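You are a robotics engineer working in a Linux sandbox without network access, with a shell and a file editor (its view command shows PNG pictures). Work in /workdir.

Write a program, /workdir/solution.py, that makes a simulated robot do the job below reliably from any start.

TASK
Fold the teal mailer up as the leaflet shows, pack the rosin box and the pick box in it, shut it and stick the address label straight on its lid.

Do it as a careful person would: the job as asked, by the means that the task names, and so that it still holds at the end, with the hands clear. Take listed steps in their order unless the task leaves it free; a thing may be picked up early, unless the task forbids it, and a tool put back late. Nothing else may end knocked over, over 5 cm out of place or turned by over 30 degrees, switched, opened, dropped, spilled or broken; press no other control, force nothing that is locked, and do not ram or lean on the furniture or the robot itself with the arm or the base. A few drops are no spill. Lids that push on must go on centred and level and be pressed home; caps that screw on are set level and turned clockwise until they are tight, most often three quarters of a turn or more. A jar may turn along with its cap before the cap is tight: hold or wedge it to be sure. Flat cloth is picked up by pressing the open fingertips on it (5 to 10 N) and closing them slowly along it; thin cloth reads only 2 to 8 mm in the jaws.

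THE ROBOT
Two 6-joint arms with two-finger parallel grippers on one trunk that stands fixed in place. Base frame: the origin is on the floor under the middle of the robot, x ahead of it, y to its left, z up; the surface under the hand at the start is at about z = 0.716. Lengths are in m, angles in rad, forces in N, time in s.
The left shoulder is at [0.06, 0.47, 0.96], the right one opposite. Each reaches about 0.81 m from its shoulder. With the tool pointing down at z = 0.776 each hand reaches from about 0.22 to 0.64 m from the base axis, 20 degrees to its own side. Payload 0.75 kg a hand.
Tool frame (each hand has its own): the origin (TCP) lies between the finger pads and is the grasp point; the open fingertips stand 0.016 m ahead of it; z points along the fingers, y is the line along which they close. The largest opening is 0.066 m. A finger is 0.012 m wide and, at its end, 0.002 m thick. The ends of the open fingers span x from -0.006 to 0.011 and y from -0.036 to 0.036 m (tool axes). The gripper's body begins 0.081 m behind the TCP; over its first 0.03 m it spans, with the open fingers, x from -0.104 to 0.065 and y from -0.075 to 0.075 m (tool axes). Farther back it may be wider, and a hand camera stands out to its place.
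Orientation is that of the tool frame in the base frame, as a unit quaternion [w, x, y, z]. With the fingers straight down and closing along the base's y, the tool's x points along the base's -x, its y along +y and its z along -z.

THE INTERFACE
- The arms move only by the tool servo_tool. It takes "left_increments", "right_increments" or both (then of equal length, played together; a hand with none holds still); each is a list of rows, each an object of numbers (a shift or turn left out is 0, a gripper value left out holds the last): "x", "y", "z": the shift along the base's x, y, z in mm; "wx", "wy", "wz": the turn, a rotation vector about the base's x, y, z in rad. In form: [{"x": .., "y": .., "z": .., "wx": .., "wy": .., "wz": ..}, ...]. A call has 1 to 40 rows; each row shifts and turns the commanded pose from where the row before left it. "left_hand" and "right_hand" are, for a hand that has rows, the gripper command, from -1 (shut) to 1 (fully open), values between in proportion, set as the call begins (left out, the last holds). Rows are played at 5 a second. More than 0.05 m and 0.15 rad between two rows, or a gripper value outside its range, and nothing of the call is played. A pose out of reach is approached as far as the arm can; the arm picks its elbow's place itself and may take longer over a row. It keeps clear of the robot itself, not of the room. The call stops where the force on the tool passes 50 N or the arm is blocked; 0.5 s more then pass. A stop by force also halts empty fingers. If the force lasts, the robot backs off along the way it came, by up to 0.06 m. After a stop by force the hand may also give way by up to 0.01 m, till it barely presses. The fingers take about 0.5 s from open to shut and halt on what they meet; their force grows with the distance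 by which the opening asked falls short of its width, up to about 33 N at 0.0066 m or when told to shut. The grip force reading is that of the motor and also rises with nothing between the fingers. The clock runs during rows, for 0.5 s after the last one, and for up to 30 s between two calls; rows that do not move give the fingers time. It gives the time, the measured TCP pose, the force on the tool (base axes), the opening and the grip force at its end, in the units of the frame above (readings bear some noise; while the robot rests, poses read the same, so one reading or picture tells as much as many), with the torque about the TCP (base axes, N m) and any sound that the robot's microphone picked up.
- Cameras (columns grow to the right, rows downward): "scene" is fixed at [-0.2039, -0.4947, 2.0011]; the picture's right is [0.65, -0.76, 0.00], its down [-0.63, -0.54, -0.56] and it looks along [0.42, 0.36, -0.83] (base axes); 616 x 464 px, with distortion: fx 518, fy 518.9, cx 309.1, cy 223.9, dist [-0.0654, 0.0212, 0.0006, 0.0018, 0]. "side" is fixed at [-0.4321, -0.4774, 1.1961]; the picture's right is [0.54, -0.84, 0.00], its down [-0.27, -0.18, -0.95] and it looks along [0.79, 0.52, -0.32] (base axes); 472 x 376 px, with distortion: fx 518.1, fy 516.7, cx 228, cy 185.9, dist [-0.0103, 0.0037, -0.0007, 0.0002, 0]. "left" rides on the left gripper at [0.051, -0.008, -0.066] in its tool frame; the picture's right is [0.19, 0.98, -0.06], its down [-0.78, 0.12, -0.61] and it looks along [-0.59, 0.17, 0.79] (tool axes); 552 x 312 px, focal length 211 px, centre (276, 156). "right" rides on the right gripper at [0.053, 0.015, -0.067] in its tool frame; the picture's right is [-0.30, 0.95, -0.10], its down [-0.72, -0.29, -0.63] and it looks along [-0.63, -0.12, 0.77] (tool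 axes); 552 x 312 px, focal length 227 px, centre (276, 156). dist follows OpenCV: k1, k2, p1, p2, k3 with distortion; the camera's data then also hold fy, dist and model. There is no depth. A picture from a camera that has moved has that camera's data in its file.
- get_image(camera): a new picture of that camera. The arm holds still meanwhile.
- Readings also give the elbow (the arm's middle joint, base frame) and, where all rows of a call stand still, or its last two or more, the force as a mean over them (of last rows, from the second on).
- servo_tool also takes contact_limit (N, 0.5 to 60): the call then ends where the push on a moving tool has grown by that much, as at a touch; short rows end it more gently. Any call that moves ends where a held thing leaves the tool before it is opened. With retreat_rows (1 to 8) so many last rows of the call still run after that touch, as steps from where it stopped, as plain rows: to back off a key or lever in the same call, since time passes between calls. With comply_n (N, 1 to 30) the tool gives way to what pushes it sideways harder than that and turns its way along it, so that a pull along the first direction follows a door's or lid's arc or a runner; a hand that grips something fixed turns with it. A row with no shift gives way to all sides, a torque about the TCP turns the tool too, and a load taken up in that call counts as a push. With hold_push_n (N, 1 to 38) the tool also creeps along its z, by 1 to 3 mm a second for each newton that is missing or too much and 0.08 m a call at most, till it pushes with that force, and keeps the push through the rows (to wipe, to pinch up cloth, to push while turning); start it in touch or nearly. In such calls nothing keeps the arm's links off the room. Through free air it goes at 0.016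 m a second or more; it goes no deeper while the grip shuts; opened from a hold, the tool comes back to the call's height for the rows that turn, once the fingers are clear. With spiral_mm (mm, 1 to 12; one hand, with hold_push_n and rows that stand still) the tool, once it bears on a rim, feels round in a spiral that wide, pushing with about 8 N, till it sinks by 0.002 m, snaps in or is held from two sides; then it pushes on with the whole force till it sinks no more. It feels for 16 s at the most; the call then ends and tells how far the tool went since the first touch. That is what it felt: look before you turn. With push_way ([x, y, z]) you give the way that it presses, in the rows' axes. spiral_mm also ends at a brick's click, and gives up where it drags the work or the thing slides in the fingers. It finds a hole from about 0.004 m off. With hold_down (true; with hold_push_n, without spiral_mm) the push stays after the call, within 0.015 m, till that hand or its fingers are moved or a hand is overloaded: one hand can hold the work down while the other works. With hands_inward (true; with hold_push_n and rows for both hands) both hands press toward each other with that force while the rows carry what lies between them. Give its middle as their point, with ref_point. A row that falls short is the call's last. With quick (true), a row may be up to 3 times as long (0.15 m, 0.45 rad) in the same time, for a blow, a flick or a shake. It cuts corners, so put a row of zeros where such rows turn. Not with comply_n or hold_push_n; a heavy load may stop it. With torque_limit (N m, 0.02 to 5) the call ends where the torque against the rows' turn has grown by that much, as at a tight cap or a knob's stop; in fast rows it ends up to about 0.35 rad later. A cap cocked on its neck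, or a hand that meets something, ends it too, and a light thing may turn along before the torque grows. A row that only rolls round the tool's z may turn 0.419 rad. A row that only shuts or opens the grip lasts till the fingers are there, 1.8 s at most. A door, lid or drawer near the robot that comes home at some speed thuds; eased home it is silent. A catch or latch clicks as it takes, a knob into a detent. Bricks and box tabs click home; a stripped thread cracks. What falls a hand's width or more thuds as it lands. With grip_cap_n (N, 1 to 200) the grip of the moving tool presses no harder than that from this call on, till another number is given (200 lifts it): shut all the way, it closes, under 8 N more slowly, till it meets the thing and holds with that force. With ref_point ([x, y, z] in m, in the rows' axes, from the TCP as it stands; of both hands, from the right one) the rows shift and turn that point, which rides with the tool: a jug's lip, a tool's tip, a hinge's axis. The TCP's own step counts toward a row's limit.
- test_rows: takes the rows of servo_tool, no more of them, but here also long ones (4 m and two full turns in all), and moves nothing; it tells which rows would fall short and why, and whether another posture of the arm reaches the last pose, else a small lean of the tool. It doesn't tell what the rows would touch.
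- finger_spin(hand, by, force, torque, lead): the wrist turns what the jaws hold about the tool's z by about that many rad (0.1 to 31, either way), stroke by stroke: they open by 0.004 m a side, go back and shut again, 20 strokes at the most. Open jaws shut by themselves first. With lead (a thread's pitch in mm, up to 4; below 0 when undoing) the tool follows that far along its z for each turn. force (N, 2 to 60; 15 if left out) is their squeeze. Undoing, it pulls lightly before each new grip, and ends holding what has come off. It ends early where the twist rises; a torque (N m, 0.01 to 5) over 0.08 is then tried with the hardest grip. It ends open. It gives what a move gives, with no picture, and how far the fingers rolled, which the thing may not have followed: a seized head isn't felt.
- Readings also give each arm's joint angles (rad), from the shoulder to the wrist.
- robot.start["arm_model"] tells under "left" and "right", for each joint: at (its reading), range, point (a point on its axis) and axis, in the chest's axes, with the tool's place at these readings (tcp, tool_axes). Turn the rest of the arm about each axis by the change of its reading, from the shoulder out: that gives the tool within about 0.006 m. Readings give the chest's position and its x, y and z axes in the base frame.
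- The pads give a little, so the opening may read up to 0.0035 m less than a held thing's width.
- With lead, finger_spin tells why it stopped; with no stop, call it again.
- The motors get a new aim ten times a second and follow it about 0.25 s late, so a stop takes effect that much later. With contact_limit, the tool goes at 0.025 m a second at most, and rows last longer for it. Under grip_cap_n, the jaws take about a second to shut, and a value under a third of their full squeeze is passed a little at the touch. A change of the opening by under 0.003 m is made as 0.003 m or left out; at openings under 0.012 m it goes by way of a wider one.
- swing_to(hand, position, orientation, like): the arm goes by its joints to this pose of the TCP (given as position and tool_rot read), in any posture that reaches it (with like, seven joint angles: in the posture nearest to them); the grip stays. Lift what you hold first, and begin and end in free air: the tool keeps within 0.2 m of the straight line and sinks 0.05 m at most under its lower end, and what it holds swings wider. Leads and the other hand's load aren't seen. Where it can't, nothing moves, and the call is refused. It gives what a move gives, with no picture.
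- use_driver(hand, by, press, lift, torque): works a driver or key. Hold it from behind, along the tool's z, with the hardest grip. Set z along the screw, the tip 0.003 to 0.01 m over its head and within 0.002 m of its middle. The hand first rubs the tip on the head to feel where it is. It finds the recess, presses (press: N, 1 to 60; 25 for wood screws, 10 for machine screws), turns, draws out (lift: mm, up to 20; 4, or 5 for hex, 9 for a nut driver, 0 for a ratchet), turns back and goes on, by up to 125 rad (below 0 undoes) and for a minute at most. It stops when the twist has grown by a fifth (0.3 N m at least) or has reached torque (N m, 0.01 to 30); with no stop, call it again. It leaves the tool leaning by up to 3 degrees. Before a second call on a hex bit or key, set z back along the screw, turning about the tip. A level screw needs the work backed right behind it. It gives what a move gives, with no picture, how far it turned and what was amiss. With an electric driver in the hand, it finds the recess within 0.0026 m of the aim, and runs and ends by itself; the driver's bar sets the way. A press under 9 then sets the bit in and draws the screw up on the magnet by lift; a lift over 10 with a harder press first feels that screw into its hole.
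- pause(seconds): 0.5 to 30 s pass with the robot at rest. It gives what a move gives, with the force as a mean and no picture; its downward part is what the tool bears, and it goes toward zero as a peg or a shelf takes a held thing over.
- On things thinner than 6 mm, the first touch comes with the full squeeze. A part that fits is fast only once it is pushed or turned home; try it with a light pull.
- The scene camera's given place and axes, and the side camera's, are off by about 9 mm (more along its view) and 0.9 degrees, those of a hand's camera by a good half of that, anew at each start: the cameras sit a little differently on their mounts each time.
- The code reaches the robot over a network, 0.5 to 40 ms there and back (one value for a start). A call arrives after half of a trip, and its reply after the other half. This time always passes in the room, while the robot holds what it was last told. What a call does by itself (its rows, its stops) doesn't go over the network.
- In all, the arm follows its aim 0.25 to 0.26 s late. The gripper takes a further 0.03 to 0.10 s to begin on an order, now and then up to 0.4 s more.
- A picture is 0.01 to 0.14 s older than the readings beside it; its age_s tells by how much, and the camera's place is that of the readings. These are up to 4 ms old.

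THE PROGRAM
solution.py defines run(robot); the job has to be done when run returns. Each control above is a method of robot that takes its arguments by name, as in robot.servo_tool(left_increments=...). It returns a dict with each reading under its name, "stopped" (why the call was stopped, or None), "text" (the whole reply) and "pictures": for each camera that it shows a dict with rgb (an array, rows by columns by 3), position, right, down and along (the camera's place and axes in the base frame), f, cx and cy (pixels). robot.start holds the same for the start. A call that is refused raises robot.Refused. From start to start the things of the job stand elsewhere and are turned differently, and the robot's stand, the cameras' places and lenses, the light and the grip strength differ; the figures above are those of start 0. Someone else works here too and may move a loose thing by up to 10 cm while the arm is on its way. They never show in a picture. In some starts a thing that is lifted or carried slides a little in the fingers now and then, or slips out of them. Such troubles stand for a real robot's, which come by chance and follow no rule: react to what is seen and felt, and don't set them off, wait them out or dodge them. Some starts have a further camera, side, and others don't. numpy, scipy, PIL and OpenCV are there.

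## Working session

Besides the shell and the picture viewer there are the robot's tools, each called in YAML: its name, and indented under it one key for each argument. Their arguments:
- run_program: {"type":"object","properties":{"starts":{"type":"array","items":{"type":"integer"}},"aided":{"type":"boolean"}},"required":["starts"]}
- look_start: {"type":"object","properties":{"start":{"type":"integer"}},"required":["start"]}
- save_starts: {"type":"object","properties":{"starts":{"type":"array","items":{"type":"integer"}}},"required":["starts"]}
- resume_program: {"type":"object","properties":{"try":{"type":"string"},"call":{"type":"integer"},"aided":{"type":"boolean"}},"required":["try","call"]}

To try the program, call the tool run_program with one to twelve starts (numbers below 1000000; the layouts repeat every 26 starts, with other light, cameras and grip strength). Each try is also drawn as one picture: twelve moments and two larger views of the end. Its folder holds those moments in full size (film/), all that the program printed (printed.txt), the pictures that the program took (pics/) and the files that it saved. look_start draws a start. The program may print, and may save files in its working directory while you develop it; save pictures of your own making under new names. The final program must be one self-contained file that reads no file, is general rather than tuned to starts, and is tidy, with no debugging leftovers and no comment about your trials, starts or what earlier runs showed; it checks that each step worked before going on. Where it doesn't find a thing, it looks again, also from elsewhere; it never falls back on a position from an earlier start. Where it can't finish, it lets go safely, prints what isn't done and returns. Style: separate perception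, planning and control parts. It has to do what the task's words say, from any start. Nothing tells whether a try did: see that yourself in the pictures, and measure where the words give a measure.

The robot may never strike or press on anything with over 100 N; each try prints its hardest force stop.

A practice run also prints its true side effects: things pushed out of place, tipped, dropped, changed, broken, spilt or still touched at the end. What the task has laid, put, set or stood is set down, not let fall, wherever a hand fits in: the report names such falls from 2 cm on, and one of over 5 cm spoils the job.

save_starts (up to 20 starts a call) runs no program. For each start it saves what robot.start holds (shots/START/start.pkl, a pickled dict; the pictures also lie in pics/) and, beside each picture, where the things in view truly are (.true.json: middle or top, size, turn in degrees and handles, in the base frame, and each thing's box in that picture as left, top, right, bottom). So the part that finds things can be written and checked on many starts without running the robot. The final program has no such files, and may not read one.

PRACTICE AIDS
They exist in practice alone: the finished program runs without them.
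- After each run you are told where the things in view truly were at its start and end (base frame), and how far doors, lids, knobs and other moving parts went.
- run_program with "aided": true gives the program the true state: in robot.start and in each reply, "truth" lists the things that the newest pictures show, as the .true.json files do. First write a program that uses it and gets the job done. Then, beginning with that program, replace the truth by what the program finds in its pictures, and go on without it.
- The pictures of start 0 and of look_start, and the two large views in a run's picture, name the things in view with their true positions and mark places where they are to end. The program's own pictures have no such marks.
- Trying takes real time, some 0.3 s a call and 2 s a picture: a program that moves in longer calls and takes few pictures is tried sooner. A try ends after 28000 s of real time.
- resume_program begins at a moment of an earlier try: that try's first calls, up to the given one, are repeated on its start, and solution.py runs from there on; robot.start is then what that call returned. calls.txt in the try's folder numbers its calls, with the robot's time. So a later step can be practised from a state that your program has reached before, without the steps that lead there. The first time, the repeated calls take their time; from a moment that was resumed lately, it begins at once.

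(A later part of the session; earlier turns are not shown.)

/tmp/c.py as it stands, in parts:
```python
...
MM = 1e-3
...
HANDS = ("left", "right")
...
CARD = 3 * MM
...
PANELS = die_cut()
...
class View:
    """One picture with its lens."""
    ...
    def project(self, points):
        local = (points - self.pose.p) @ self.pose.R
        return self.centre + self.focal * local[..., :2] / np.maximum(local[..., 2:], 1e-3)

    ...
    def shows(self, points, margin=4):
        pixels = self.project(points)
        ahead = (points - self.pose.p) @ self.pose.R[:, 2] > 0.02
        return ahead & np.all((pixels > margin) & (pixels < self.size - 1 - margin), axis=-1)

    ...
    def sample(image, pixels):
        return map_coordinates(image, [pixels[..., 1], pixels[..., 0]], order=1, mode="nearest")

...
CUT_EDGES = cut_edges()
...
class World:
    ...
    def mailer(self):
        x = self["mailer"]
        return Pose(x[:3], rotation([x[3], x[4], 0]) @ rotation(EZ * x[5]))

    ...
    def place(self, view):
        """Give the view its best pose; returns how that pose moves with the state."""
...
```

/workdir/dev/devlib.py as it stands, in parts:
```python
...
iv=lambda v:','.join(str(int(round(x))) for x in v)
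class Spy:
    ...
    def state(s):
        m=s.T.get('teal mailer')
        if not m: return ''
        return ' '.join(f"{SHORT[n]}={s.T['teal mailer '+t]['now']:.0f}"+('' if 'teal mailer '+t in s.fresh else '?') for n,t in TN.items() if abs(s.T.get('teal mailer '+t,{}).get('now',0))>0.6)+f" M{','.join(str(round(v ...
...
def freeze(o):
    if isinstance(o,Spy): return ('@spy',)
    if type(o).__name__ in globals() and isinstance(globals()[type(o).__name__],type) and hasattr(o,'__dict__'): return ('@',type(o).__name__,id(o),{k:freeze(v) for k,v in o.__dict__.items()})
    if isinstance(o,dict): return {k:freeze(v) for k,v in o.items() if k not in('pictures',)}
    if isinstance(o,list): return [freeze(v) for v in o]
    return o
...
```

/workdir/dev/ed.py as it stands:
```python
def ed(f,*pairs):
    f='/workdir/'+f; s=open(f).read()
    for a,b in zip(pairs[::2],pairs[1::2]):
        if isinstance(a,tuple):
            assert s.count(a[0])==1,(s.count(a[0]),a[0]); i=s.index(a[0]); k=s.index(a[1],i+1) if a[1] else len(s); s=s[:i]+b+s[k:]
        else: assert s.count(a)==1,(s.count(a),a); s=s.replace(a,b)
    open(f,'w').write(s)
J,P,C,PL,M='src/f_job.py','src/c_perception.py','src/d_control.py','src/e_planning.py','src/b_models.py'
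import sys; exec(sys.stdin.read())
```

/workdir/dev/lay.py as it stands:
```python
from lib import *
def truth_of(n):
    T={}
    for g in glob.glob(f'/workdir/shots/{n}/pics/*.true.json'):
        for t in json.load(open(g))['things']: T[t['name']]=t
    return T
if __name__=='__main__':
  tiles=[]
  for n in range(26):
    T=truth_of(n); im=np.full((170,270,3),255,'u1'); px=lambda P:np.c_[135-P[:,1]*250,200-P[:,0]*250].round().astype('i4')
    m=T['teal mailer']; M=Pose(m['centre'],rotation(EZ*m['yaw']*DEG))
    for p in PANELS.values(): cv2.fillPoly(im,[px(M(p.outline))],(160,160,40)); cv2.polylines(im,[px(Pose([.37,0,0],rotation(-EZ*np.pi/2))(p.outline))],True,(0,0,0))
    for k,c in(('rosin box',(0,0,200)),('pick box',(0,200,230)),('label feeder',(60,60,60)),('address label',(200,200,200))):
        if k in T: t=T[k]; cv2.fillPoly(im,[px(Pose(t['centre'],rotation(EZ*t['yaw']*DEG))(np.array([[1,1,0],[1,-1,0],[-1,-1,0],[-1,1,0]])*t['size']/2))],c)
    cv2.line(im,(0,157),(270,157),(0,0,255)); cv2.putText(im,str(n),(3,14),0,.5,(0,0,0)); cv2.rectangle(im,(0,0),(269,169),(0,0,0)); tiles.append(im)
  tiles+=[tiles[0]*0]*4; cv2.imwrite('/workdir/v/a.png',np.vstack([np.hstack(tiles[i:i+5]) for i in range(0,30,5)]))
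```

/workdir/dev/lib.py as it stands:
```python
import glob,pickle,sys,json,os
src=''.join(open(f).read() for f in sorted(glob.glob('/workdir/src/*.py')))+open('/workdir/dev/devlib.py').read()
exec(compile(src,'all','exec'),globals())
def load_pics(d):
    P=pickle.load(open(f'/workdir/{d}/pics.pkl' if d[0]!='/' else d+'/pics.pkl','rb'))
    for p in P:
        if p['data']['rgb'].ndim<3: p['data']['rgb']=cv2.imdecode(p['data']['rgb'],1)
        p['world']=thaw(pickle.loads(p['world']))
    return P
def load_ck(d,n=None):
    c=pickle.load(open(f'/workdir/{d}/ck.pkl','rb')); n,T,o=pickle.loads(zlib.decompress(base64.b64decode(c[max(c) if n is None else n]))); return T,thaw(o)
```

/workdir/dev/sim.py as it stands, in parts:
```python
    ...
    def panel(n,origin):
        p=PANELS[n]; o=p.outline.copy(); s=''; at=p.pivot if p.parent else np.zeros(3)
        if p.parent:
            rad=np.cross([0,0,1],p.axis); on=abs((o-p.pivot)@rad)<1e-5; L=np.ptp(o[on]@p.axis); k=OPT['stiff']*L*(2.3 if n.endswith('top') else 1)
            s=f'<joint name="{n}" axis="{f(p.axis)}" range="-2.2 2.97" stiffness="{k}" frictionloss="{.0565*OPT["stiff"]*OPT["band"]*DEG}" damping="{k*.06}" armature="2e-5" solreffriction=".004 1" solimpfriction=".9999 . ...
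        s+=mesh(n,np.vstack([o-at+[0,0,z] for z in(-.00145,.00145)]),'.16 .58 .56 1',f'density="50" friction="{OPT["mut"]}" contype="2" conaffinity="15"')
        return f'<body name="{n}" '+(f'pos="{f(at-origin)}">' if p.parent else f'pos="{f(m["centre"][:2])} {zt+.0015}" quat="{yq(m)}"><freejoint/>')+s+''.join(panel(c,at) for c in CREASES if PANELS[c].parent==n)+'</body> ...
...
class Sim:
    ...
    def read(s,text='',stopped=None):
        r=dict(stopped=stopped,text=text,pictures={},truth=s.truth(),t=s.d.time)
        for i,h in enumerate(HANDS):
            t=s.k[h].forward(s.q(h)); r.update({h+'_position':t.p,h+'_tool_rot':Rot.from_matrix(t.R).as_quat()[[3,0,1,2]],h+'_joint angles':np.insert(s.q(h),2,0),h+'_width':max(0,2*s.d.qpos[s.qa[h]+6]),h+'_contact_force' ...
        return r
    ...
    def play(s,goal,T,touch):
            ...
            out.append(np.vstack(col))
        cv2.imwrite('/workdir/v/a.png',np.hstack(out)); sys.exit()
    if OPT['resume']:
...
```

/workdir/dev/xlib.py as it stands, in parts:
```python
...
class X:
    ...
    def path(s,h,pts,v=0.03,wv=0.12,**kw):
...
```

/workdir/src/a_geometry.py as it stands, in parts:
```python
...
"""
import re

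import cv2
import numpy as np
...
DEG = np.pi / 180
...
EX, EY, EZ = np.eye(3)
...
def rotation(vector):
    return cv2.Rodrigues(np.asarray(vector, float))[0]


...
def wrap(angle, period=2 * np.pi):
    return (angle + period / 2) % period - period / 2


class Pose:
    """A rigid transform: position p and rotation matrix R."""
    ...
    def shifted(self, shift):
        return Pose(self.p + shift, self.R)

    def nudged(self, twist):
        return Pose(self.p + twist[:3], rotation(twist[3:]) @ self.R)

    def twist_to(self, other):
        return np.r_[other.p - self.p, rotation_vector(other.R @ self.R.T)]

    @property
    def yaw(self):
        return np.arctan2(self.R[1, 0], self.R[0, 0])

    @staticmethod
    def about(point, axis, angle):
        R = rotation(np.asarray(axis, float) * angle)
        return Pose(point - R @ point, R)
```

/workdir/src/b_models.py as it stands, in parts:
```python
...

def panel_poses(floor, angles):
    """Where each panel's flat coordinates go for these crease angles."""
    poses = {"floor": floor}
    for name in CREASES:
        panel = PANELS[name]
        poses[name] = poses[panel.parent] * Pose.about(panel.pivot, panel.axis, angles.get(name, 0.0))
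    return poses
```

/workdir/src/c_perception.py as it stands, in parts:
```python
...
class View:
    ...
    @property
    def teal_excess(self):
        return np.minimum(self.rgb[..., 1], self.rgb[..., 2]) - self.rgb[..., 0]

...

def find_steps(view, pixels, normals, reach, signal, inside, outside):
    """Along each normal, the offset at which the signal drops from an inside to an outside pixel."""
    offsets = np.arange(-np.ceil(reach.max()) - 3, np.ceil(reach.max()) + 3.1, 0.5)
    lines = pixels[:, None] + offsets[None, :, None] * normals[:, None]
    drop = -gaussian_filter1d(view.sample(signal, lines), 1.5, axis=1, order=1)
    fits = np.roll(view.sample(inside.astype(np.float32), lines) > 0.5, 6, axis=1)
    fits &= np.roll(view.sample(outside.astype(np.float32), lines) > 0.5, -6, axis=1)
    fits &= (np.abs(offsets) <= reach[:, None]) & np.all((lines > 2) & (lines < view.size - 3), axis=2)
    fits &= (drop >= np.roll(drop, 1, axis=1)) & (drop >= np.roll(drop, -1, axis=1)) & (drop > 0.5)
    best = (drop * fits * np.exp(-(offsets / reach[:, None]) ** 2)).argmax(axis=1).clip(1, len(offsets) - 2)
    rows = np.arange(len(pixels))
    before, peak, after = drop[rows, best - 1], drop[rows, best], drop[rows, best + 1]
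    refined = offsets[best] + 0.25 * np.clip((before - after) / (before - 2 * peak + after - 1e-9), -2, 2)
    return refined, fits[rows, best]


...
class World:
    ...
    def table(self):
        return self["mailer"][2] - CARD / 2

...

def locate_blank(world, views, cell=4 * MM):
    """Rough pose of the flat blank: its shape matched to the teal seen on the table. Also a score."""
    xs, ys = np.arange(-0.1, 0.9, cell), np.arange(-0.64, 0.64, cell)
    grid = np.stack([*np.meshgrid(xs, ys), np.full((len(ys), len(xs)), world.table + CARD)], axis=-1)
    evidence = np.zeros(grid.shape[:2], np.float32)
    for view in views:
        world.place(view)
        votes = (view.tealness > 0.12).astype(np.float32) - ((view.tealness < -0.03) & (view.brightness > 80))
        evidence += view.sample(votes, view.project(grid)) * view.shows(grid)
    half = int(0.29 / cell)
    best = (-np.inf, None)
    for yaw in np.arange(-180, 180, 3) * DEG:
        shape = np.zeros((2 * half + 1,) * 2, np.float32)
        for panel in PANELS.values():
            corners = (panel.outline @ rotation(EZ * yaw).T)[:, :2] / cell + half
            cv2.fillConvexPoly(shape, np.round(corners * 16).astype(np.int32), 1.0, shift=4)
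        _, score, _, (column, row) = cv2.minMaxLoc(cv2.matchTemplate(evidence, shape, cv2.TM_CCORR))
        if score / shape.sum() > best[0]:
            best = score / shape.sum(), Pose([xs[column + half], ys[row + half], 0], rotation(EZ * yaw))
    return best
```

```bash
cd /workdir && cat > /tmp/t.py <<'E'
import sys; sys.path.insert(0,'/workdir/dev')
from lay import *
for n in (28,32,1006,5023):
  for k in (n,n%26):
    T=truth_of(k); print(k,' | '.join(f"{nm[:5]} {iv(np.array(T[nm]['centre'])*1e3)}/{T[nm]['yaw']:.0f} {iv(np.array(T[nm]['size'])*1e3)}" for nm in T if 'centre' in T[nm] and not nm.startswith('teal mailer ')))
E
python3 /tmp/t.py
```

```text
28 teal  346,-91,730/-128 186,108,3 | rosin 319,278,740/-120 38,38,23 | pick  414,218,738/-131 47,78,19 | addre 234,-382,804/-88 60,85,0 | label 274,-380,766/-88 120,118,75
2 teal  346,-91,730/-128 186,108,3 | rosin 319,278,740/-120 38,38,23 | pick  414,218,738/-131 47,78,19 | addre 234,-382,804/-88 60,85,0 | label 274,-380,766/-88 120,118,75
32 teal  290,-133,719/-85 186,108,3 | rosin 231,133,729/-71 43,43,23 | pick  398,95,728/-173 42,71,21 | addre 273,-479,793/-59 60,85,0 | label 308,-459,755/-59 120,118,75
6 teal  290,-133,719/-85 186,108,3 | rosin 231,133,729/-71 43,43,23 | pick  398,95,728/-173 42,71,21 | addre 273,-479,793/-59 60,85,0 | label 308,-459,755/-59 120,118,75
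1006 teal  282,36,713/-102 186,108,3 | rosin 249,340,723/-72 37,37,23 | pick  372,293,721/106 42,70,20 | addre 269,-323,786/-83 60,85,0 | maile 611,446,844/-75 420,193,265
18 teal  282,36,713/-102 186,108,3 | rosin 249,340,723/-72 37,37,23 | pick  372,293,721/106 42,70,20 | addre 269,-323,786/-83 60,85,0 | maile 611,446,844/-75 420,193,265
5023 teal  323,-123,714/-99 186,108,3 | rosin 356,168,724/-96 43,43,22 | pick  460,108,723/-180 49,81,20 | addre 248,-436,788/-95 60,85,0 | label 288,-440,750/-95 120,118,75
5 teal  323,-123,714/-99 186,108,3 | rosin 356,168,724/-96 43,43,22 | pick  460,108,723/-180 49,81,20 | addre 248,-436,788/-95 60,85,0 | label 288,-440,750/-95 120,118,75
```

```bash
cd /workdir && cat >> dev/lib.py <<'E'
def views_of(d):
    P=load_pics(d); T,j=load_ck(d); W=j.world; out=[]
    for p in P:
        v=View(p['camera'],p['data']); w=p['world']; s=W.state.copy()
        for h in HANDS: s[W.at[h,'drift']]=0
        w.state=s; w.place(v); v.n=p['n']; out.append(v)
    return out,W,T
S12=(0,2,3,5,6,7,13,15,16,19,23,25)
E
cat > /tmp/t.py <<'E'
import sys; sys.path.insert(0,'/workdir/dev')
from lib import *
cell=4*MM; xs,ys=np.arange(.92,.1,-cell),np.arange(.72,-.66,-cell)
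tiles=[]
def chroma(rgb): 
    l=np.log(rgb+4); return np.stack([l[...,0]-l[...,1],l[...,1]-l[...,2]],-1)
for n in S12:
    V,W,T=views_of(f'runs/056_start{n}')
    grid=np.stack([*np.meshgrid(xs,ys,indexing='ij'),np.full((len(xs),len(ys)),W.table)],-1)
    ring=W.mailer(CUT_EDGES[1]+CUT_EDGES[3]*.02)
    votes=np.zeros(grid.shape[:2]); seen=votes.copy()
    for cam in ('scene','side','left','right'):
        vs=[v for v in V if v.camera==cam]
        if not vs: continue
        S=np.concatenate([v.rgb[tuple(v.project(ring[v.shows(ring)]).astype(int).T[::-1])] for v in vs]); S=S[(S.max(1)>80)&(S[:,0]>S[:,2])]
        c=np.median(chroma(S),0); print(n,cam,np.median(S,0).round(),c.round(2),end=' | ')
        for v in vs:
            ch=chroma(v.rgb); a=ch@c/(c@c); b=(ch@[c[1],-c[0]])/(c@c)
            ok=(a>.6)&(a<1.7)&(abs(b)<.25)&(v.brightness>60)
            lit=(v.brightness>75)&(v.tealness<.05)
            sh=v.shows(grid); px=v.project(grid)
            votes+=v.sample(ok.astype('f4'),px)*sh; seen+=v.sample((ok|lit).astype('f4'),px)*sh
    print()
    im=np.zeros(grid.shape,'u1'); r=votes/np.maximum(seen,1e-3); im[...,1]=r*255; im[...,2]=(1-r)*255*(seen>.5); im[...,0]=np.clip(votes,0,2)*120
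    cv2.putText(im,str(n),(3,14),0,.5,(255,255,255)); tiles.append(im)
cv2.imwrite('/workdir/v/a.png',np.vstack([np.hstack(tiles[i:i+4]) for i in range(0,12,4)]))
E
python3 /tmp/t.py
```

```text
0 scene [197. 148. 126.] [0.24 0.13] | 0 side [179. 122. 102.] [0.35 0.15] | 0 left [215. 157. 131.] [0.31 0.17] | 0 right [209. 157. 115.] [0.28 0.3 ] | 
2 scene [136.  98.  69.] [0.32 0.36] | 2 side [168. 128.  91.] [0.26 0.32] | 2 left [139.  99.  77.] [0.34 0.23] | 2 right [147. 102.  75.] [0.36 0.29] | 
3 scene [193. 132. 102.] [0.36 0.24] | 3 side [204. 150. 122.] [0.29 0.19] | 3 left [166. 120.  92.] [0.32 0.25] | 3 right [199. 136. 105.] [0.38 0.25] | 
5 scene [172. 122.  74.] [0.34 0.48] | 5 side [172. 147.  94.] [0.14 0.42] | 5 left [170. 131.  89.] [0.26 0.36] | 5 right [178. 133.  80.] [0.29 0.48] | 
6 scene [225. 159. 132.] [0.35 0.18] | 6 side [211. 157. 117.] [0.28 0.25] | 6 left [223. 170. 142.] [0.27 0.18] | 6 right [252. 178. 155.] [0.34 0.13] | 
7 scene [180. 105.  59.] [0.5 0.6] | 7 side [188. 130.  76.] [0.35 0.46] | 7 left [189. 128.  70.] [0.39 0.58] | 7 right [186. 131.  74.] [0.35 0.54] | 
13 scene [151. 132.  62.] [0.13 0.71] | 13 side [141. 123.  56.] [0.13 0.77] | 13 left [155. 126.  70.] [0.21 0.57] | 13 right [159. 145.  69.] [0.1  0.71] | 
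15 scene [181. 136.  72.] [0.28 0.63] | 15 side [220. 154.  88.] [0.34 0.49] | 15 left [223. 155.  82.] [0.36 0.61] | 15 right [217. 157.  81.] [0.33 0.63] | 
16 scene [170. 129. 115.] [0.27 0.11] | 16 side [172. 118.  93.] [0.33 0.2 ] | 16 left [168. 123. 106.] [0.31 0.14] | 16 right [186. 143. 122.] [0.26 0.17] | 
19 scene [207. 175. 126.] [0.17 0.32] | 19 side [184. 161. 132.] [0.17 0.17] | 19 left [217. 185. 130.] [0.16 0.35] | 19 right [226. 187. 131.] [0.18 0.34] | 
23 scene [152. 124.  71.] [0.21 0.54] | 23 side [178. 159. 104.] [0.11 0.4 ] | 23 left [162. 141. 105.] [0.14 0.29] | 23 right [192. 162. 102.] [0.17 0.45] | 
25 scene [195. 137.  89.] [0.33 0.38] | 25 side [206. 161. 113.] [0.24 0.34] | 25 left [210. 168.  98.] [0.23 0.52] | 25 right [194. 148.  90.] [0.28 0.48] | 
```

View /workdir/v/a.png

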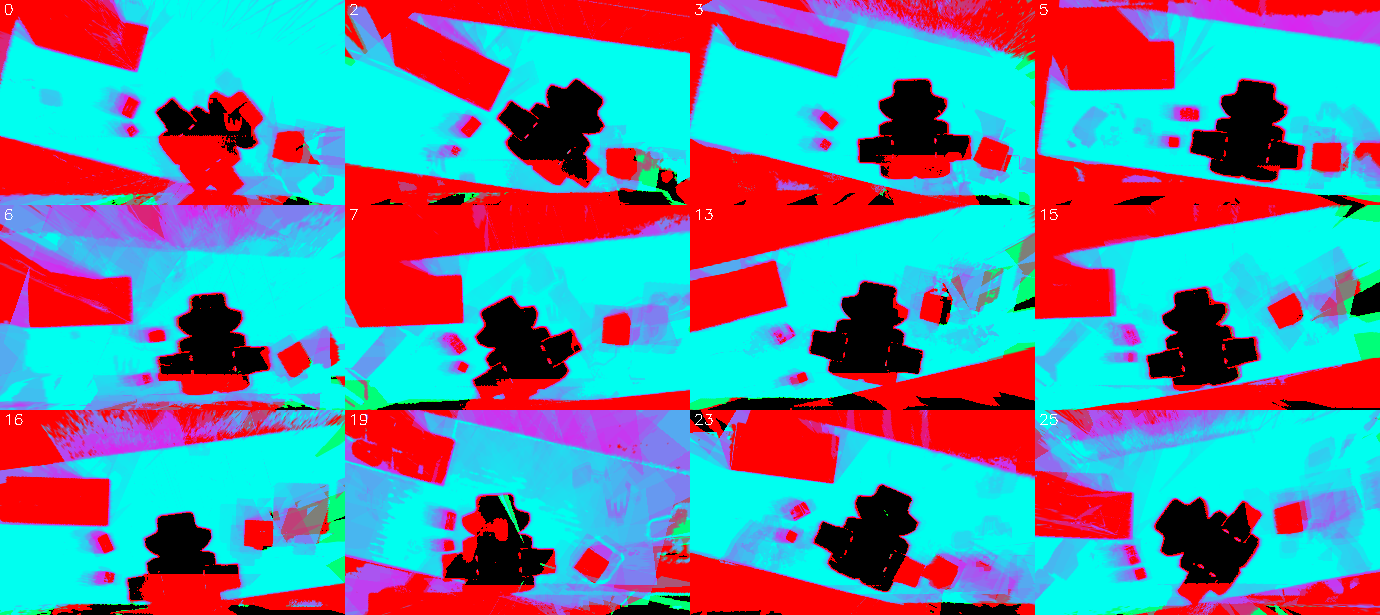

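```bash
cd /workdir && cat > /tmp/t.py <<'E'
import sys; sys.path.insert(0,'/workdir/dev')
from lay import *
rows=[]
for n in S12:
    V,W,T=views_of(f'runs/056_start{n}'); T=truth_of(n); r=[]
    for nm in('rosin box','pick box'):
        c=T[nm]['centre']; a=np.arange(.06,-.06,-.001)[:120]
        grid=np.stack([*np.meshgrid(c[0]+a,c[1]+a,indexing='ij'),np.full((120,120),W.table+.0215)],-1)
        for v in V[-8:-4]+V[-2:]:
            r.append((np.stack([v.sample(v.rgb[...,k],v.project(grid)) for k in(2,1,0)],-1)*v.shows(grid)[...,None]).astype('u1'))
    rows.append(np.hstack(r))
cv2.imwrite('/workdir/v/a.png',cv2.resize(np.vstack(rows),None,fx=.85,fy=.85,interpolation=cv2.INTER_AREA))
E
python3 /tmp/t.py
```

```text
(no output)
```

View /workdir/v/a.png

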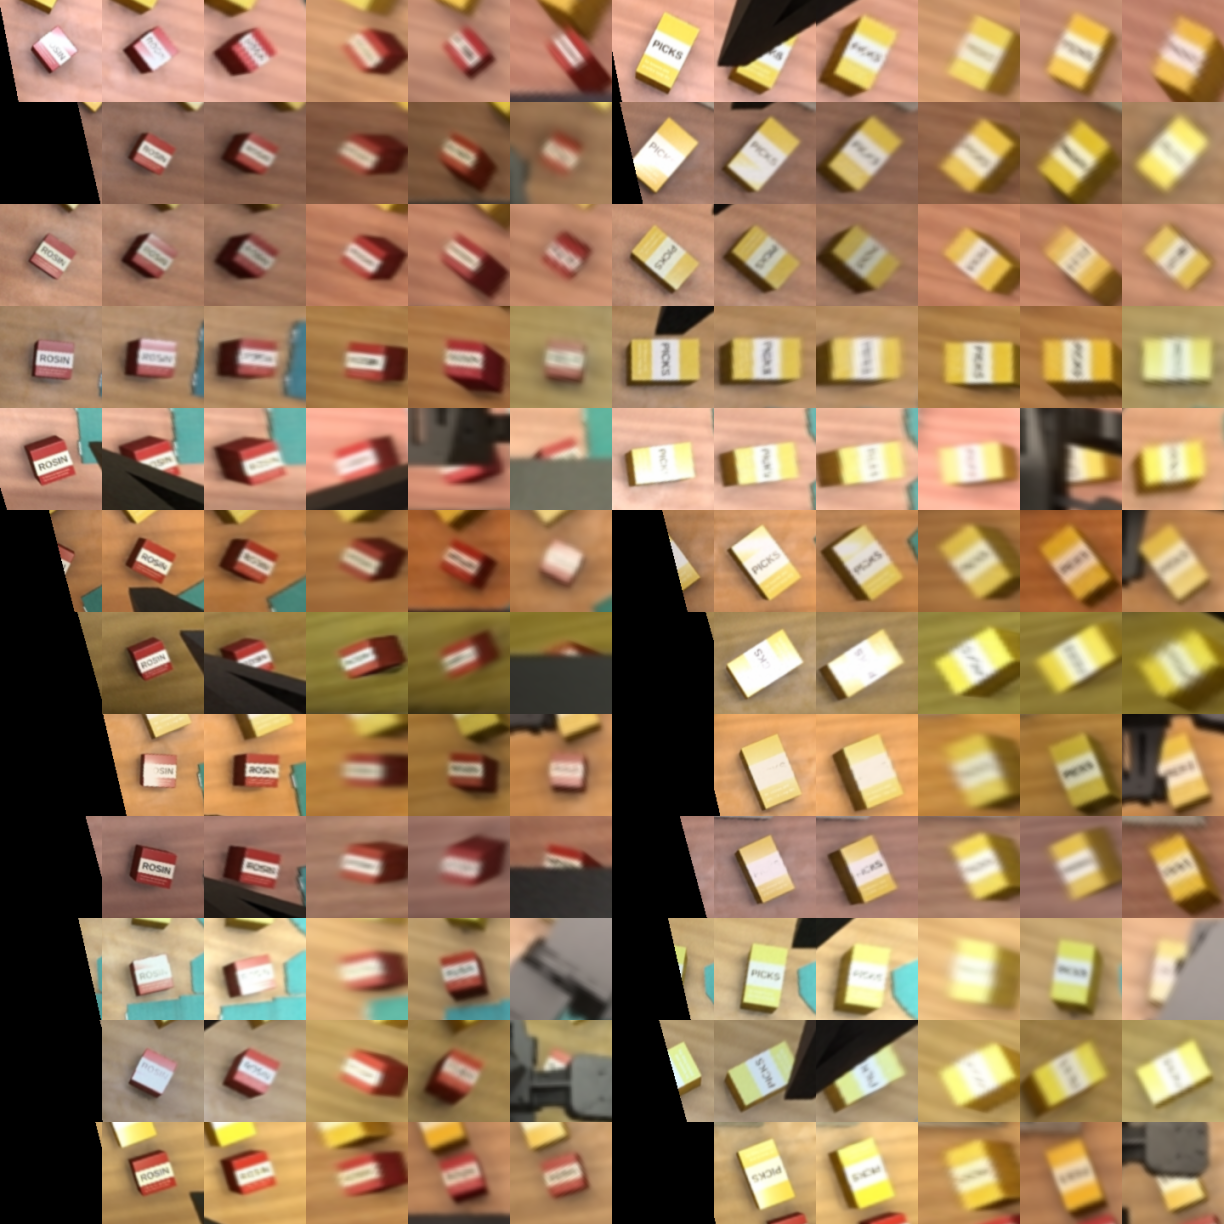

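```bash
cd /workdir && python3 dev/ed.py <<'E'
ed(M,'''def panel_poses(floor, angles):''','''# The other things: footprint and height in metres. The boxes' sizes vary by about a tenth.
BOXES = {"rosin box": (0.040, 0.040, 0.022), "pick box": (0.046, 0.076, 0.021)}
LABEL = (0.060, 0.085)
FEEDER = (0.120, 0.118, 0.075)
LABEL_ON_FEEDER = Pose([0, -0.040, FEEDER[2]])
STAND = (0.420, 0.193, 0.265)


def rectangle(size, grown=0.0):
    return np.array([[1, 1, 0], [-1, 1, 0], [-1, -1, 0], [1, -1, 0]]) * (np.r_[size[:2], 0] / 2 + grown)


def panel_poses(floor, angles):''')
ed(P,('def locate_blank(',None),'''class Chart:
    """A grid of cells in the x-y plane of a pose, onto which pictures are laid."""

    def __init__(self, pose, reach, cell):
        self.cell = cell
        self.xs, self.ys = (np.arange(-round(r / cell), round(r / cell) + 1) * cell for r in reach)
        self.points = pose(np.stack(np.meshgrid(self.xs, self.ys, 0), axis=-1)[:, :, 0])

    @staticmethod
    def level(height):
        return Chart(Pose([0.45, 0, height]), (0.5, 0.76), 4 * MM)

    def lay(self, view, image):
        return view.sample(image.astype(np.float32), view.project(self.points)) * view.shows(self.points)

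    def match(self, layers, yaws):
        """The best score and pose of a pattern; each layer pairs evidence with weighted outlines."""
        half = int(max(np.abs(outline).max() for _, parts in layers for outline, _ in parts) * 1.42 / self.cell)
        best = (-np.inf, None)
        for yaw in yaws:
            scores = 0
            for evidence, parts in layers:
                shape = np.zeros((2 * half + 1,) * 2, np.float32)
                for outline, weight in parts:
                    corners = (outline @ rotation(EZ * yaw).T)[:, :2] / self.cell + half
                    cv2.fillConvexPoly(shape, np.round(corners * 16).astype(np.int32), weight, shift=4)
                scores += cv2.filter2D(evidence.astype(np.float32), -1, shape / np.abs(shape).sum(),
                                       borderType=cv2.BORDER_CONSTANT) / len(layers)
            _, score, _, (column, line) = cv2.minMaxLoc(scores)
            if score > best[0]:
                best = score, Pose(self.points[line, column], rotation(EZ * yaw))
        return best


def locate_blank(world, views):
    """A score and the rough pose of the flat blank: its shape matched to the teal seen on the table."""
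    chart = Chart.level(world.table + CARD)
    evidence = sum(chart.lay(view, view.teal_votes) for view in views)
    return chart.match([(evidence, [(panel.outline, 1) for panel in PANELS.values()])], np.arange(-180, 180, 3) * DEG)


def fit_rectangle(views, guess, size, play, turns):
    """The level rectangle near the guess whose sides show best in the pictures.

    Its size may differ by the share play. Gives its pose, its size and how plain its weakest side is.
    """
    best = (-np.inf,)
    for turn in turns:
        frame = guess.nudged(np.r_[np.zeros(5), turn])
        chart = Chart(frame, np.array(size[:2]) / 2 + 20 * MM, 1 * MM)
        edges = 0
        for view in views:
            colours = np.array([chart.lay(view, channel) for channel in np.moveaxis(np.sqrt(view.rgb), 2, 0)])
            steps = np.linalg.norm(np.gradient(colours, axis=(2, 1)), axis=1) * view.shows(chart.points, 8)
            edges = edges + np.sqrt(np.clip(steps - steps[::-1], 0, 1))
        found = []
        for axis, (places, others) in enumerate(((chart.xs, chart.ys), (chart.ys, chart.xs))):
            profile = np.compress(np.abs(others) < 0.45 * size[1 - axis], edges[axis], axis).mean(axis=axis)
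            pairs = np.sqrt(profile * profile[:, None]) * (np.abs((places - places[:, None]) / size[axis] - 1) <= play)
            sides = list(np.unravel_index(pairs.argmax(), pairs.shape))
            found.append((pairs.max(), places[sides].mean(), np.ptp(places[sides]), profile[sides].min()))
        scores, middle, sides, plain = np.array(found).T
        if scores.sum() > best[0]:
            best = scores.sum(), frame * Pose([*middle, 0]), sides, plain.min()
    return best[1:]


def trace_rectangle(views, guess, size, play, turn):
    """fit_rectangle from coarse to fine, for a guess that may be off by that turn."""
    for turns in (np.arange(-turn, turn + 1, 7.5), np.arange(-9, 10, 3), np.arange(-2, 2.1, 0.5)):
        guess, sides, plain = fit_rectangle(views, guess, size, play, turns * DEG)
    return guess, sides, plain


class Bench:
    """What lies on the table besides the mailer, told by how it differs from the table's colour."""

    def __init__(self, world, views):
        """The views show the flat blank; the table's colour in each camera is taken from around it."""
        self.world = world
        self.things = {}
        self.chart, self.bare = Chart.level(world.table), None
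        ring = world.mailer(CUT_EDGES[1] + 20 * MM * CUT_EDGES[3])
        samples = {}
        for view in views:
            column, line = view.project(ring[view.shows(ring)]).astype(int).T
            samples.setdefault(view.camera, []).extend(view.chroma[line, column][view.teal_votes[line, column] < 0])
        self.wood = {camera: np.median(found, axis=0) for camera, found in samples.items() if len(found) > 20}

    def tint(self, view):
        """Each pixel's colour along the table's (1 = the same) and across it."""
        wood = self.wood[view.camera]
        return view.chroma @ wood / (wood @ wood), view.chroma @ [wood[1], -wood[0]] / (wood @ wood)

    def share(self, views, height, test):
        """For each cell at this height above the table: the share of the pictures in which it passes the test."""
        chart = Chart.level(self.world.table + height)
        passed, seen = 0, 0.5
        for view in views:
            if view.camera in self.wood:
                passes = test(view)
                passed, seen = passed + chart.lay(view, passes), seen + chart.lay(view, passes | (view.brightness > 75))
        return passed / seen

    def map_table(self, views):
        def bare(view):
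            along, across = self.tint(view)
            return (np.abs(along - 1.15) < 0.55) & (np.abs(across) < 0.25) & (view.brightness > 60) | (view.teal_votes > 0)

        self.bare = np.clip(4 * (self.share(views, 0, bare) - 0.4), -1, 1)

    def find_stand(self):
        rim = rectangle(STAND, 0.03) * [1, 0.7, 1] - [0, 0.3 * (STAND[1] / 2 + 0.03), 0]
        score, pose = self.chart.match([(self.bare, [(rim, 3), (rectangle(STAND), -1)])], np.arange(-130, -49, 2) * DEG)
        if score > 0.55:
            self.things["stand"] = pose
        return score

    def find_feeder(self, views):
        white = self.share(views, FEEDER[2], lambda view: (self.tint(view)[0] < 0.6) & (view.rgb.min(axis=2) > 140))
        score, pose = self.chart.match(
            [(self.bare, [(rectangle(FEEDER, 0.025), 1), (rectangle(FEEDER), -1)]),
             (2 * white - 1, [(rectangle(FEEDER), -0.5), (LABEL_ON_FEEDER(rectangle(LABEL)), 1)])],
            np.arange(-180, 180, 4) * DEG)
        if score > 0.45:
            self.things["feeder"] = pose
        return score

    def find_box(self, name, views):
        def coloured(view):
            redder, yellower = np.moveaxis(view.chroma - self.wood[view.camera], 2, 0)
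            if name == "rosin box":
                return (redder > 0.3) & (redder > yellower + 0.3) & (view.brightness > 50)
            return (yellower > 0.25) & (np.abs(redder + 0.1) < 0.3) & (view.brightness > 70)

        size = BOXES[name]
        evidence = self.share(views, size[2] / 2, coloured)
        score, pose = self.chart.match([(evidence, [(rectangle(size, 0.03), -0.2), (rectangle(size, 0.008), 0), (rectangle(size), 1)])],
                                       np.arange(0, 180, 15) * DEG)
        return score, pose.shifted(size[2] * EZ)
''','''

def find_steps(''','''
    @property
    def teal_votes(self):
        """1 where the card shows, -1 where the table or the like does, 0 where the dark robot may hide either."""
        return (self.tealness > 0.12).astype(np.float32) - ((self.tealness < -0.03) & (self.brightness > 80))

    @property
    def chroma(self):
        return -np.diff(np.log(self.rgb + 4), axis=2)


def find_steps(''')
E
sed -i 's/    @property\n    def brightness/X/' src/c_perception.py
python3 - <<'E'
import re
f='/workdir/src/c_perception.py'; s=open(f).read()
for n in ('brightness','teal_excess','tealness','teal_votes','chroma'): s=s.replace(f'@property\n    def {n}(',f'@cached_property\n    def {n}(')
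open(f,'w').write(s)
f='/workdir/src/a_geometry.py'; s=open(f).read(); open(f,'w').write(s.replace('import re\n','import re\nfrom functools import cached_property\n'))
E
cat > /tmp/t.py <<'E'
import sys; sys.path.insert(0,'/workdir/dev')
from lay import *
def err(p,t,per=360): return f"{iv((p.p-t['centre'])[:2]*1e3)}/{wrap(p.yaw/DEG-t['yaw'],per):.0f}"
out={}
for n in S12:
    V,W,T=views_of(f'runs/056_start{n}'); T=truth_of(n); t0=time.time()
    b=Bench(W,V); vs=V[-8:]+[[v for v in V[:-8] if v.camera==h][-1] for h in HANDS]
    b.map_table(vs); s=b.find_stand(); st=b.things.get('stand',Pose()); o=f"{n} stand {s:.2f} {iv(st.p[:2]*1e3)}/{st.yaw/DEG:.0f}"
    s=b.find_feeder(vs); l=b.things['feeder']*LABEL_ON_FEEDER; o+=f" | feeder {s:.2f} {err(l,T['address label'])}"
    p,sd,pl=trace_rectangle([v for v in vs if v.camera=='right' and v.shows(l.p)],l,LABEL,.06,15); o+=f" {err(p,T['address label'])} {iv(sd*1e3)} {pl:.2f}"
    for nm in BOXES:
        s,p=b.find_box(nm,vs); per=90 if nm[0]=='r' else 180; o+=f" | {nm[0]} {s:.2f} {err(p,T[nm],per)}"
        p,sd,pl=trace_rectangle([v for v in vs if v.camera=='left' and v.shows(p.p)],p,BOXES[nm],.13,45); o+=f" {err(p,T[nm],per)} d{iv((sd-T[nm]['size'][:2])*1e3)} {pl:.2f}"; b.things[nm]=p
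    print(o,f'{time.time()-t0:.1f}s'); out[n]=freeze(b)
pickle.dump(out,open('/tmp/bench.pkl','wb'))
E
python3 /tmp/t.py
```

```text
0 stand 0.70 774,356/-104 | feeder 0.63 10,-6/6 1,-2/-1 60,83 0.56 | r 0.26 0,-7/-9 2,-2/-1 d-1,3 2.16 | p 0.39 -2,-11/-4 2,-3/-0 d1,2 1.60 2.9sTraceback (most recent call last):
  File "/tmp/t.py", line 13, in <module>
    p,sd,pl=trace_rectangle([v for v in vs if v.camera=='left' and v.shows(p.p)],p,BOXES[nm],.13,45); o+=f" {err(p,T[nm],per)} d{iv((sd-T[nm]['size'][:2])*1e3)} {pl:.2f}"; b.things[nm]=p
            ~~~~~~~~~~~~~~~^^^^^^^^^^^^^^^^^^^^^^^^^^^^^^^^^^^^^^^^^^^^^^^^^^^^^^^^^^^^^^^^^^^^^^^^^
  File "all", line 668, in trace_rectangle
  File "all", line 655, in fit_rectangle
TypeError: 'int' object is not subscriptable
```

```bash
cd /workdir && python3 dev/ed.py <<'E'
ed(P,'        edges = 0\n','        edges = np.zeros((2, *chart.points.shape[:2]))\n')
E
python3 /tmp/t.py
```

```text
0 stand 0.70 774,356/-104 | feeder 0.63 10,-6/6 1,-2/-1 60,83 0.56 | r 0.26 0,-7/-9 2,-2/-1 d-1,3 2.16 | p 0.39 -2,-11/-4 2,-3/-0 d1,2 1.60 3.0s
2 stand 0.79 650,288/-116 | feeder 0.55 0,3/-4 0,1/1 62,86 0.58 | r 0.24 -1,-6/30 0,-2/0 d-2,1 1.15 | p 0.41 464,-934/-49 248,-941/75 d-47,-78 0.00 2.4s
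3 stand 0.66 762,312/-106 | feeder 0.67 -2,0/-5 -6,1/1 59,85 0.84 | r 0.23 -2,-13/19 0,-3/-1 d0,-1 2.54 | p 0.34 -1,-6/-5 -2,-2/0 d0,0 2.00 2.8s
5 stand 0.75 658,372/-90 | feeder 0.71 6,0/-1 -2,2/1 60,85 0.42 | r 0.24 -6,-12/-9 -3,-4/2 d1,1 2.47 | p 0.28 -6,-36/-90 -19,15/-89 d-3,3 1.20 2.7s
6 stand 0.80 534,400/-88 | feeder 0.69 -2,3/-1 -1,7/-1 60,84 0.89 | r 0.29 -1,-1/-4 1,-1/1 d-8,1 1.91 | p 0.29 -4,-3/-7 -4,-1/0 d0,-1 2.30 2.8s
7 stand 0.79 538,460/-88 | feeder 0.73 5,2/-2 1,2/0 62,88 2.15 | r 0.23 1,-1/-3 0,-1/0 d0,-1 2.44 | p 0.17 3,-5/9 -1,-2/1 d-1,-2 2.25 2.6s
13 stand 0.76 554,560/-76 | feeder 0.73 5,4/-3 4,4/-2 62,87 1.78 | r 0.32 6,-4/-8 12,4/1 d-2,1 1.22 | p 0.19 20,-27/-77 -2,-17/-88 d3,-10 0.69 2.5s
15 stand 0.72 566,608/-88 | feeder 0.66 -8,0/-8 -9,0/-2 63,90 1.21 | r 0.22 -4,-9/2 -5,-8/-1 d-1,1 2.51 | p 0.26 0,401/-22 7,185/-78 d-47,-78 0.00 2.2s
16 stand 0.77 554,492/-90 | feeder 0.79 1,3/-4 1,1/0 60,88 2.06 | r 0.30 2,-11/12 0,-3/0 d1,-1 1.64 | p 0.37 0,-10/-25 -1,-2/0 d0,-1 2.70 2.5s
19 stand 0.71 766,504/-106 | feeder 0.74 -1,4/-3 -2,4/0 62,87 1.00 | r 0.16 0,-12/-13 -5,0/1 d-2,0 2.16 | p 0.19 -11,-16/-36 -6,0/0 d0,-1 1.41 2.5s
23 stand 0.74 750,344/-98 | feeder 0.72 3,1/-5 4,6/-0 62,88 1.14 | r 0.23 -1,0/12 -1,-1/-1 d1,-1 2.18 | p 0.17 -7,-9/3 -1,-1/2 d-1,1 1.29 2.6s
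25 stand 0.78 506,544/-92 | feeder 0.74 10,3/-2 0,3/1 60,88 1.85 | r 0.31 -1,-3/-2 38,14/2 d1,3 0.90 | p 0.29 -2,-10/-21 -26,-11/1 d0,10 1.62 2.6s
```

```bash
cd /workdir && cat > /tmp/t2.py <<'E'
import sys; sys.path.insert(0,'/workdir/dev')
from lay import *
tiles=[]
for n in S12:
    V,W,T=views_of(f'runs/056_start{n}'); T=truth_of(n)
    b=Bench(W,V); vs=V[-8:]+[[v for v in V[:-8] if v.camera==h][-1] for h in HANDS]
    def red(view):
        redder, yellower = np.moveaxis(view.chroma - b.wood[view.camera], 2, 0)
        return (redder > 0.25) & (redder > yellower + 0.3) & (view.brightness > 50)
    def yel(view):
        redder, yellower = np.moveaxis(view.chroma - b.wood[view.camera], 2, 0)
        return (yellower-1.5*redder > 0.25) & (yellower>-.1)& (view.brightness > 70)&(view.tealness<0)
    def white(view):
        return (b.tint(view)[0] < 0.6) & (view.rgb.min(axis=2) > 110)&(view.tealness<.08)
    im=np.stack([b.share(vs,.021,white),b.share(vs,.021,yel),b.share(vs,.021,red)],-1)
    c=(np.array(T['rosin box']['centre'])+T['pick box']['centre'])/2; i,k=int((c[1]+.76)/.004),int((c[0]+.05)/.004)
    im=cv2.resize((im[i-35:i+35,k-35:k+35]*300).clip(0,255).astype('u1'),None,fx=3,fy=3,interpolation=0); cv2.putText(im,str(n),(3,14),0,.5,(255,255,255)); tiles.append(im)
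cv2.imwrite('/workdir/v/a.png',np.vstack([np.hstack(tiles[i:i+6]) for i in range(0,12,6)]))
E
python3 /tmp/t2.py
```

```text
(no output)
```

View /workdir/v/a.png

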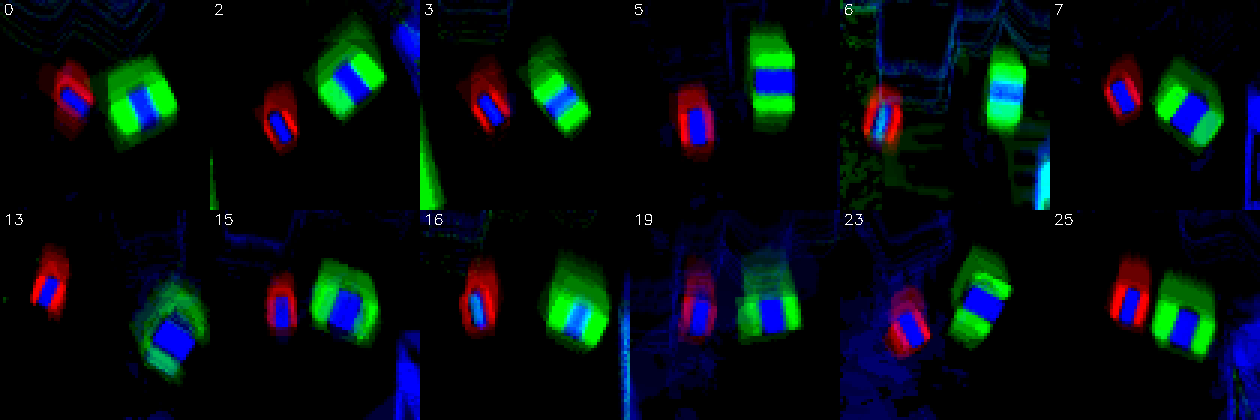

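```bash
cd /workdir && python3 dev/ed.py <<'E'
ed(P,('            scores = 0\n','            _, score, _, (column'),'''            scores = 1
            for evidence, parts in layers:
                shape = np.zeros((2 * half + 1,) * 2, np.float32)
                for outline, weight in parts:
                    corners = (outline @ rotation(EZ * yaw).T)[:, :2] / self.cell + half
                    cv2.fillConvexPoly(shape, np.round(corners * 16).astype(np.int32), weight, shift=4)
                fits = cv2.filter2D(evidence.astype(np.float32), -1, shape / shape[shape > 0].sum(), borderType=cv2.BORDER_CONSTANT)
                scores *= np.maximum(fits, 0) ** (1 / len(layers))
''',
('    def map_table(',None),'''    def is_bare(self, view):
        along, across = self.tint(view)
        return (np.abs(along - 1.15) < 0.55) & (np.abs(across) < 0.25) & (view.brightness > 60) | (view.teal_votes > 0)

    def is_white(self, view):
        return (self.tint(view)[0] < 0.6) & (view.rgb.min(axis=2) > 120) & (view.tealness < 0.08)

    def is_red(self, view):
        redder, yellower = np.moveaxis(view.chroma - self.wood[view.camera], 2, 0)
        return (redder > 0.25) & (redder > yellower + 0.3) & (view.brightness > 50)

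    def is_yellow(self, view):
        redder, yellower = np.moveaxis(view.chroma - self.wood[view.camera], 2, 0)
        return (yellower - 1.5 * redder > 0.25) & (yellower > -0.1) & (view.brightness > 70) & (view.tealness < 0)

    def map_table(self, views):
        self.bare = np.clip(4 * (self.share(views, 0, self.is_bare) - 0.4), -1, 1)

    def find_stand(self):
        rim = rectangle(STAND, 0.03) * [1, 0.7, 1] - [0, 0.3 * (STAND[1] / 2 + 0.03), 0]
        score, pose = self.chart.match([(-self.bare, [(rim, -3), (rectangle(STAND), 1)])], np.arange(-130, -49, 2) * DEG)
        if score > 0.55:
            self.things["stand"] = pose
        return score

    def find_feeder(self, views):
        white = self.share(views, FEEDER[2], self.is_white)
        score, pose = self.chart.match(
            [(-self.bare, [(rectangle(FEEDER, 0.025), -1), (rectangle(FEEDER), 1)]),
             (white, [(rectangle(FEEDER, 0.04), -0.15), (LABEL_ON_FEEDER(rectangle(LABEL)), 1)])],
            np.arange(-180, 180, 4) * DEG)
        if score > 0.45:
            self.things["feeder"] = pose
        return score

    def find_box(self, name, views):
        """A box shows coloured ends with a white band between them."""
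        size = BOXES[name]
        top, band = rectangle(size), rectangle(size) * [1, 0.38, 1]
        around = [(rectangle(size, 0.03), -0.2), (rectangle(size, 0.006), 0)]
        colour = self.share(views, size[2], self.is_red if name == "rosin box" else self.is_yellow)
        score, pose = self.chart.match([(colour, around + [(top, 1), (band, 0)]),
                                        (self.share(views, size[2], self.is_white), around + [(band, 1)])],
                                       np.arange(0, 180, 10) * DEG)
        return score, pose.shifted(size[2] * EZ)
''',
'np.array(size[:2]) / 2 + 20 * MM','np.array(size[:2]) / 2 + reach',
'def fit_rectangle(views, guess, size, play, turns):','def fit_rectangle(views, guess, size, play, reach, turns):',
('def trace_rectangle(','class Bench'),'''def trace_rectangle(views, guess, size, play):
    """fit_rectangle from coarse to fine."""
    guess, sides, _ = fit_rectangle(views, guess, size, play, 16 * MM, np.arange(-21, 22, 3) * DEG)
    return fit_rectangle(views, guess, sides, 0.06, 4 * MM, np.arange(-3, 3.1, 0.5) * DEG)


''')
E
sed -i 's/,\.06,15)/,.06)/; s/,\.13,45)/,.13)/' /tmp/t.py; python3 /tmp/t.py; cp /tmp/t.py dev/tbench.py
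```

```text
0 stand 1.29 774,356/-104 | feeder 0.88 7,-3/2 1,-1/-0 60,83 0.57 | r 0.44 0,-7/1 1,-3/-0 d0,3 2.18 | p 0.73 -2,-7/-4 2,-3/0 d1,2 1.64 3.5s
2 stand 1.47 650,288/-116 | feeder 0.79 0,3/-4 0,1/2 62,88 0.58 | r 0.47 -1,-2/10 -8,3/-1 d2,-3 1.01 | p 0.76 0,-2/1 -1,0/0 d1,-1 3.30 3.4s
3 stand 1.21 762,312/-106 | feeder 0.96 -3,-3/-1 -6,1/2 60,84 0.84 | r 0.53 -2,-5/4 0,-2/0 d1,-1 2.59 | p 0.66 -1,-6/0 -2,-3/0 d0,-1 2.05 3.5s
5 stand 1.41 658,372/-90 | feeder 1.06 2,0/-1 -3,2/0 60,85 0.44 | r 0.60 -2,-4/-4 -2,-4/1 d2,2 2.47 | p 0.74 -2,-4/0 -1,-4/1 d0,1 2.04 3.5s
6 stand 1.48 530,396/-90 | feeder 0.97 -2,3/-1 -1,7/-1 60,84 0.89 | r 0.56 -5,-1/1 2,0/1 d0,-10 2.17 | p 0.74 -4,1/3 -4,-1/0 d0,-1 2.37 3.5s
7 stand 1.47 538,460/-88 | feeder 1.04 5,2/-2 1,2/0 62,88 2.15 | r 0.53 1,-1/7 0,-1/1 d0,-1 2.41 | p 0.71 -1,-1/4 -1,-2/0 d-1,-2 2.23 3.7s
13 stand 1.41 554,560/-76 | feeder 1.06 5,4/-3 4,3/-2 62,87 1.78 | r 0.60 6,-4/-3 11,5/0 d0,-2 1.29 | p 0.44 4,-3/8 1,0/0 d-1,-3 2.27 3.8s
15 stand 1.34 566,608/-88 | feeder 0.96 -8,0/-8 -10,0/-2 62,92 1.22 | r 0.44 -8,-9/2 -5,-8/-1 d1,-1 2.49 | p 0.63 -4,-7/-2 -7,-7/0 d-1,-2 2.07 3.7s
16 stand 1.46 554,492/-90 | feeder 1.13 1,4/0 1,1/0 60,88 2.07 | r 0.48 2,-7/12 0,-3/1 d-1,1 1.63 | p 0.62 0,-10/-5 -1,-2/-0 d0,-1 2.76 3.8s
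19 stand 1.31 766,504/-106 | feeder 1.03 -1,4/-3 -2,4/0 62,86 1.00 | r 0.37 -4,-4/-3 -5,0/1 d0,-2 2.16 | p 0.58 -3,-4/-1 -6,0/-0 d1,-2 1.45 3.7s
23 stand 1.37 750,344/-98 | feeder 1.05 1,-1/-1 4,6/0 62,87 1.14 | r 0.50 -1,-4/7 0,-2/0 d1,-1 2.19 | p 0.66 -3,-1/3 -1,-1/2 d0,1 1.29 3.6s
25 stand 1.47 502,540/-90 | feeder 1.07 6,0/-10 1,3/0 61,88 1.77 | r 0.71 -1,-3/3 8,4/-2 d5,-7 1.91 | p 0.64 -2,-2/-1 -1,-2/0 d0,0 2.30 3.7s
```

```bash
cd /workdir && python3 dev/ed.py <<'E'
ed(P,'np.sqrt(np.clip(steps - steps[::-1], 0, 1))','np.clip(steps - steps[::-1], 0, 1) ** 0.5 / len(views)',
'            sides = list(','            pairs *= np.exp(-((places + places[:, None]) / 0.045) ** 2)\n            sides = list(')
E
python3 dev/tbench.py | cut -d'|' -f2-
```

```text
 feeder 0.88 7,-3/2 1,-1/-0 60,84 0.57 | r 0.44 0,-7/1 1,-3/-0 d0,3 0.55 | p 0.73 -2,-7/-4 2,-3/0 d2,2 0.39 3.6s
 feeder 0.79 0,3/-4 0,1/2 63,86 0.30 | r 0.47 -1,-2/10 -1,-2/-1 d1,-2 0.58 | p 0.76 0,-2/1 -1,0/0 d1,-1 0.82 3.6s
 feeder 0.96 -3,-3/-1 -5,1/0 60,86 0.85 | r 0.53 -2,-5/4 0,-2/0 d1,-1 0.65 | p 0.66 -1,-6/0 -2,-3/0 d0,0 0.51 3.6s
 feeder 1.06 2,0/-1 -2,2/1 60,86 0.44 | r 0.60 -2,-4/-4 -2,-4/1 d2,2 0.62 | p 0.74 -2,-4/0 -1,-3/0 d-1,1 0.51 3.7s
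 feeder 0.97 -2,3/-1 -1,7/0 59,86 0.90 | r 0.56 -5,-1/1 2,0/1 d0,-10 0.54 | p 0.74 -4,1/3 -4,-1/0 d0,-1 0.59 3.6s
 feeder 1.04 5,2/-2 2,2/0 62,88 0.71 | r 0.53 1,-1/7 0,-1/1 d0,-1 0.80 | p 0.71 -1,-1/4 -1,-2/0 d-1,-2 0.74 3.9s
 feeder 1.06 5,4/-3 4,3/-2 62,87 0.44 | r 0.60 6,-4/-3 3,1/-1 d0,0 0.55 | p 0.44 4,-3/8 1,0/0 d0,-3 0.76 3.9s
 feeder 0.96 -8,0/-8 -10,0/-2 62,93 0.41 | r 0.44 -8,-9/2 -5,-8/-1 d1,-1 0.83 | p 0.63 -4,-7/-2 -7,-7/0 d-1,-2 0.69 3.9s
 feeder 1.13 1,4/0 1,1/0 60,88 0.69 | r 0.48 2,-7/12 0,-3/1 d-1,1 0.54 | p 0.62 0,-10/-5 -1,-2/-0 d0,-1 0.92 3.8s
 feeder 1.03 -1,4/-3 -2,4/0 62,86 0.50 | r 0.37 -4,-4/-3 -5,0/0 d-1,-2 0.70 | p 0.58 -3,-4/-1 -6,0/-0 d1,-2 0.48 3.7s
 feeder 1.05 1,-1/-1 4,5/-0 62,88 0.57 | r 0.50 -1,-4/7 0,-2/0 d1,-1 0.73 | p 0.66 -3,-1/3 -1,-1/2 d0,1 0.43 3.7s
 feeder 1.07 6,0/-10 1,3/0 60,88 0.60 | r 0.71 -1,-3/3 -1,0/0 d4,-2 0.56 | p 0.64 -2,-2/-1 -1,-2/0 d0,0 0.77 4.0s
```

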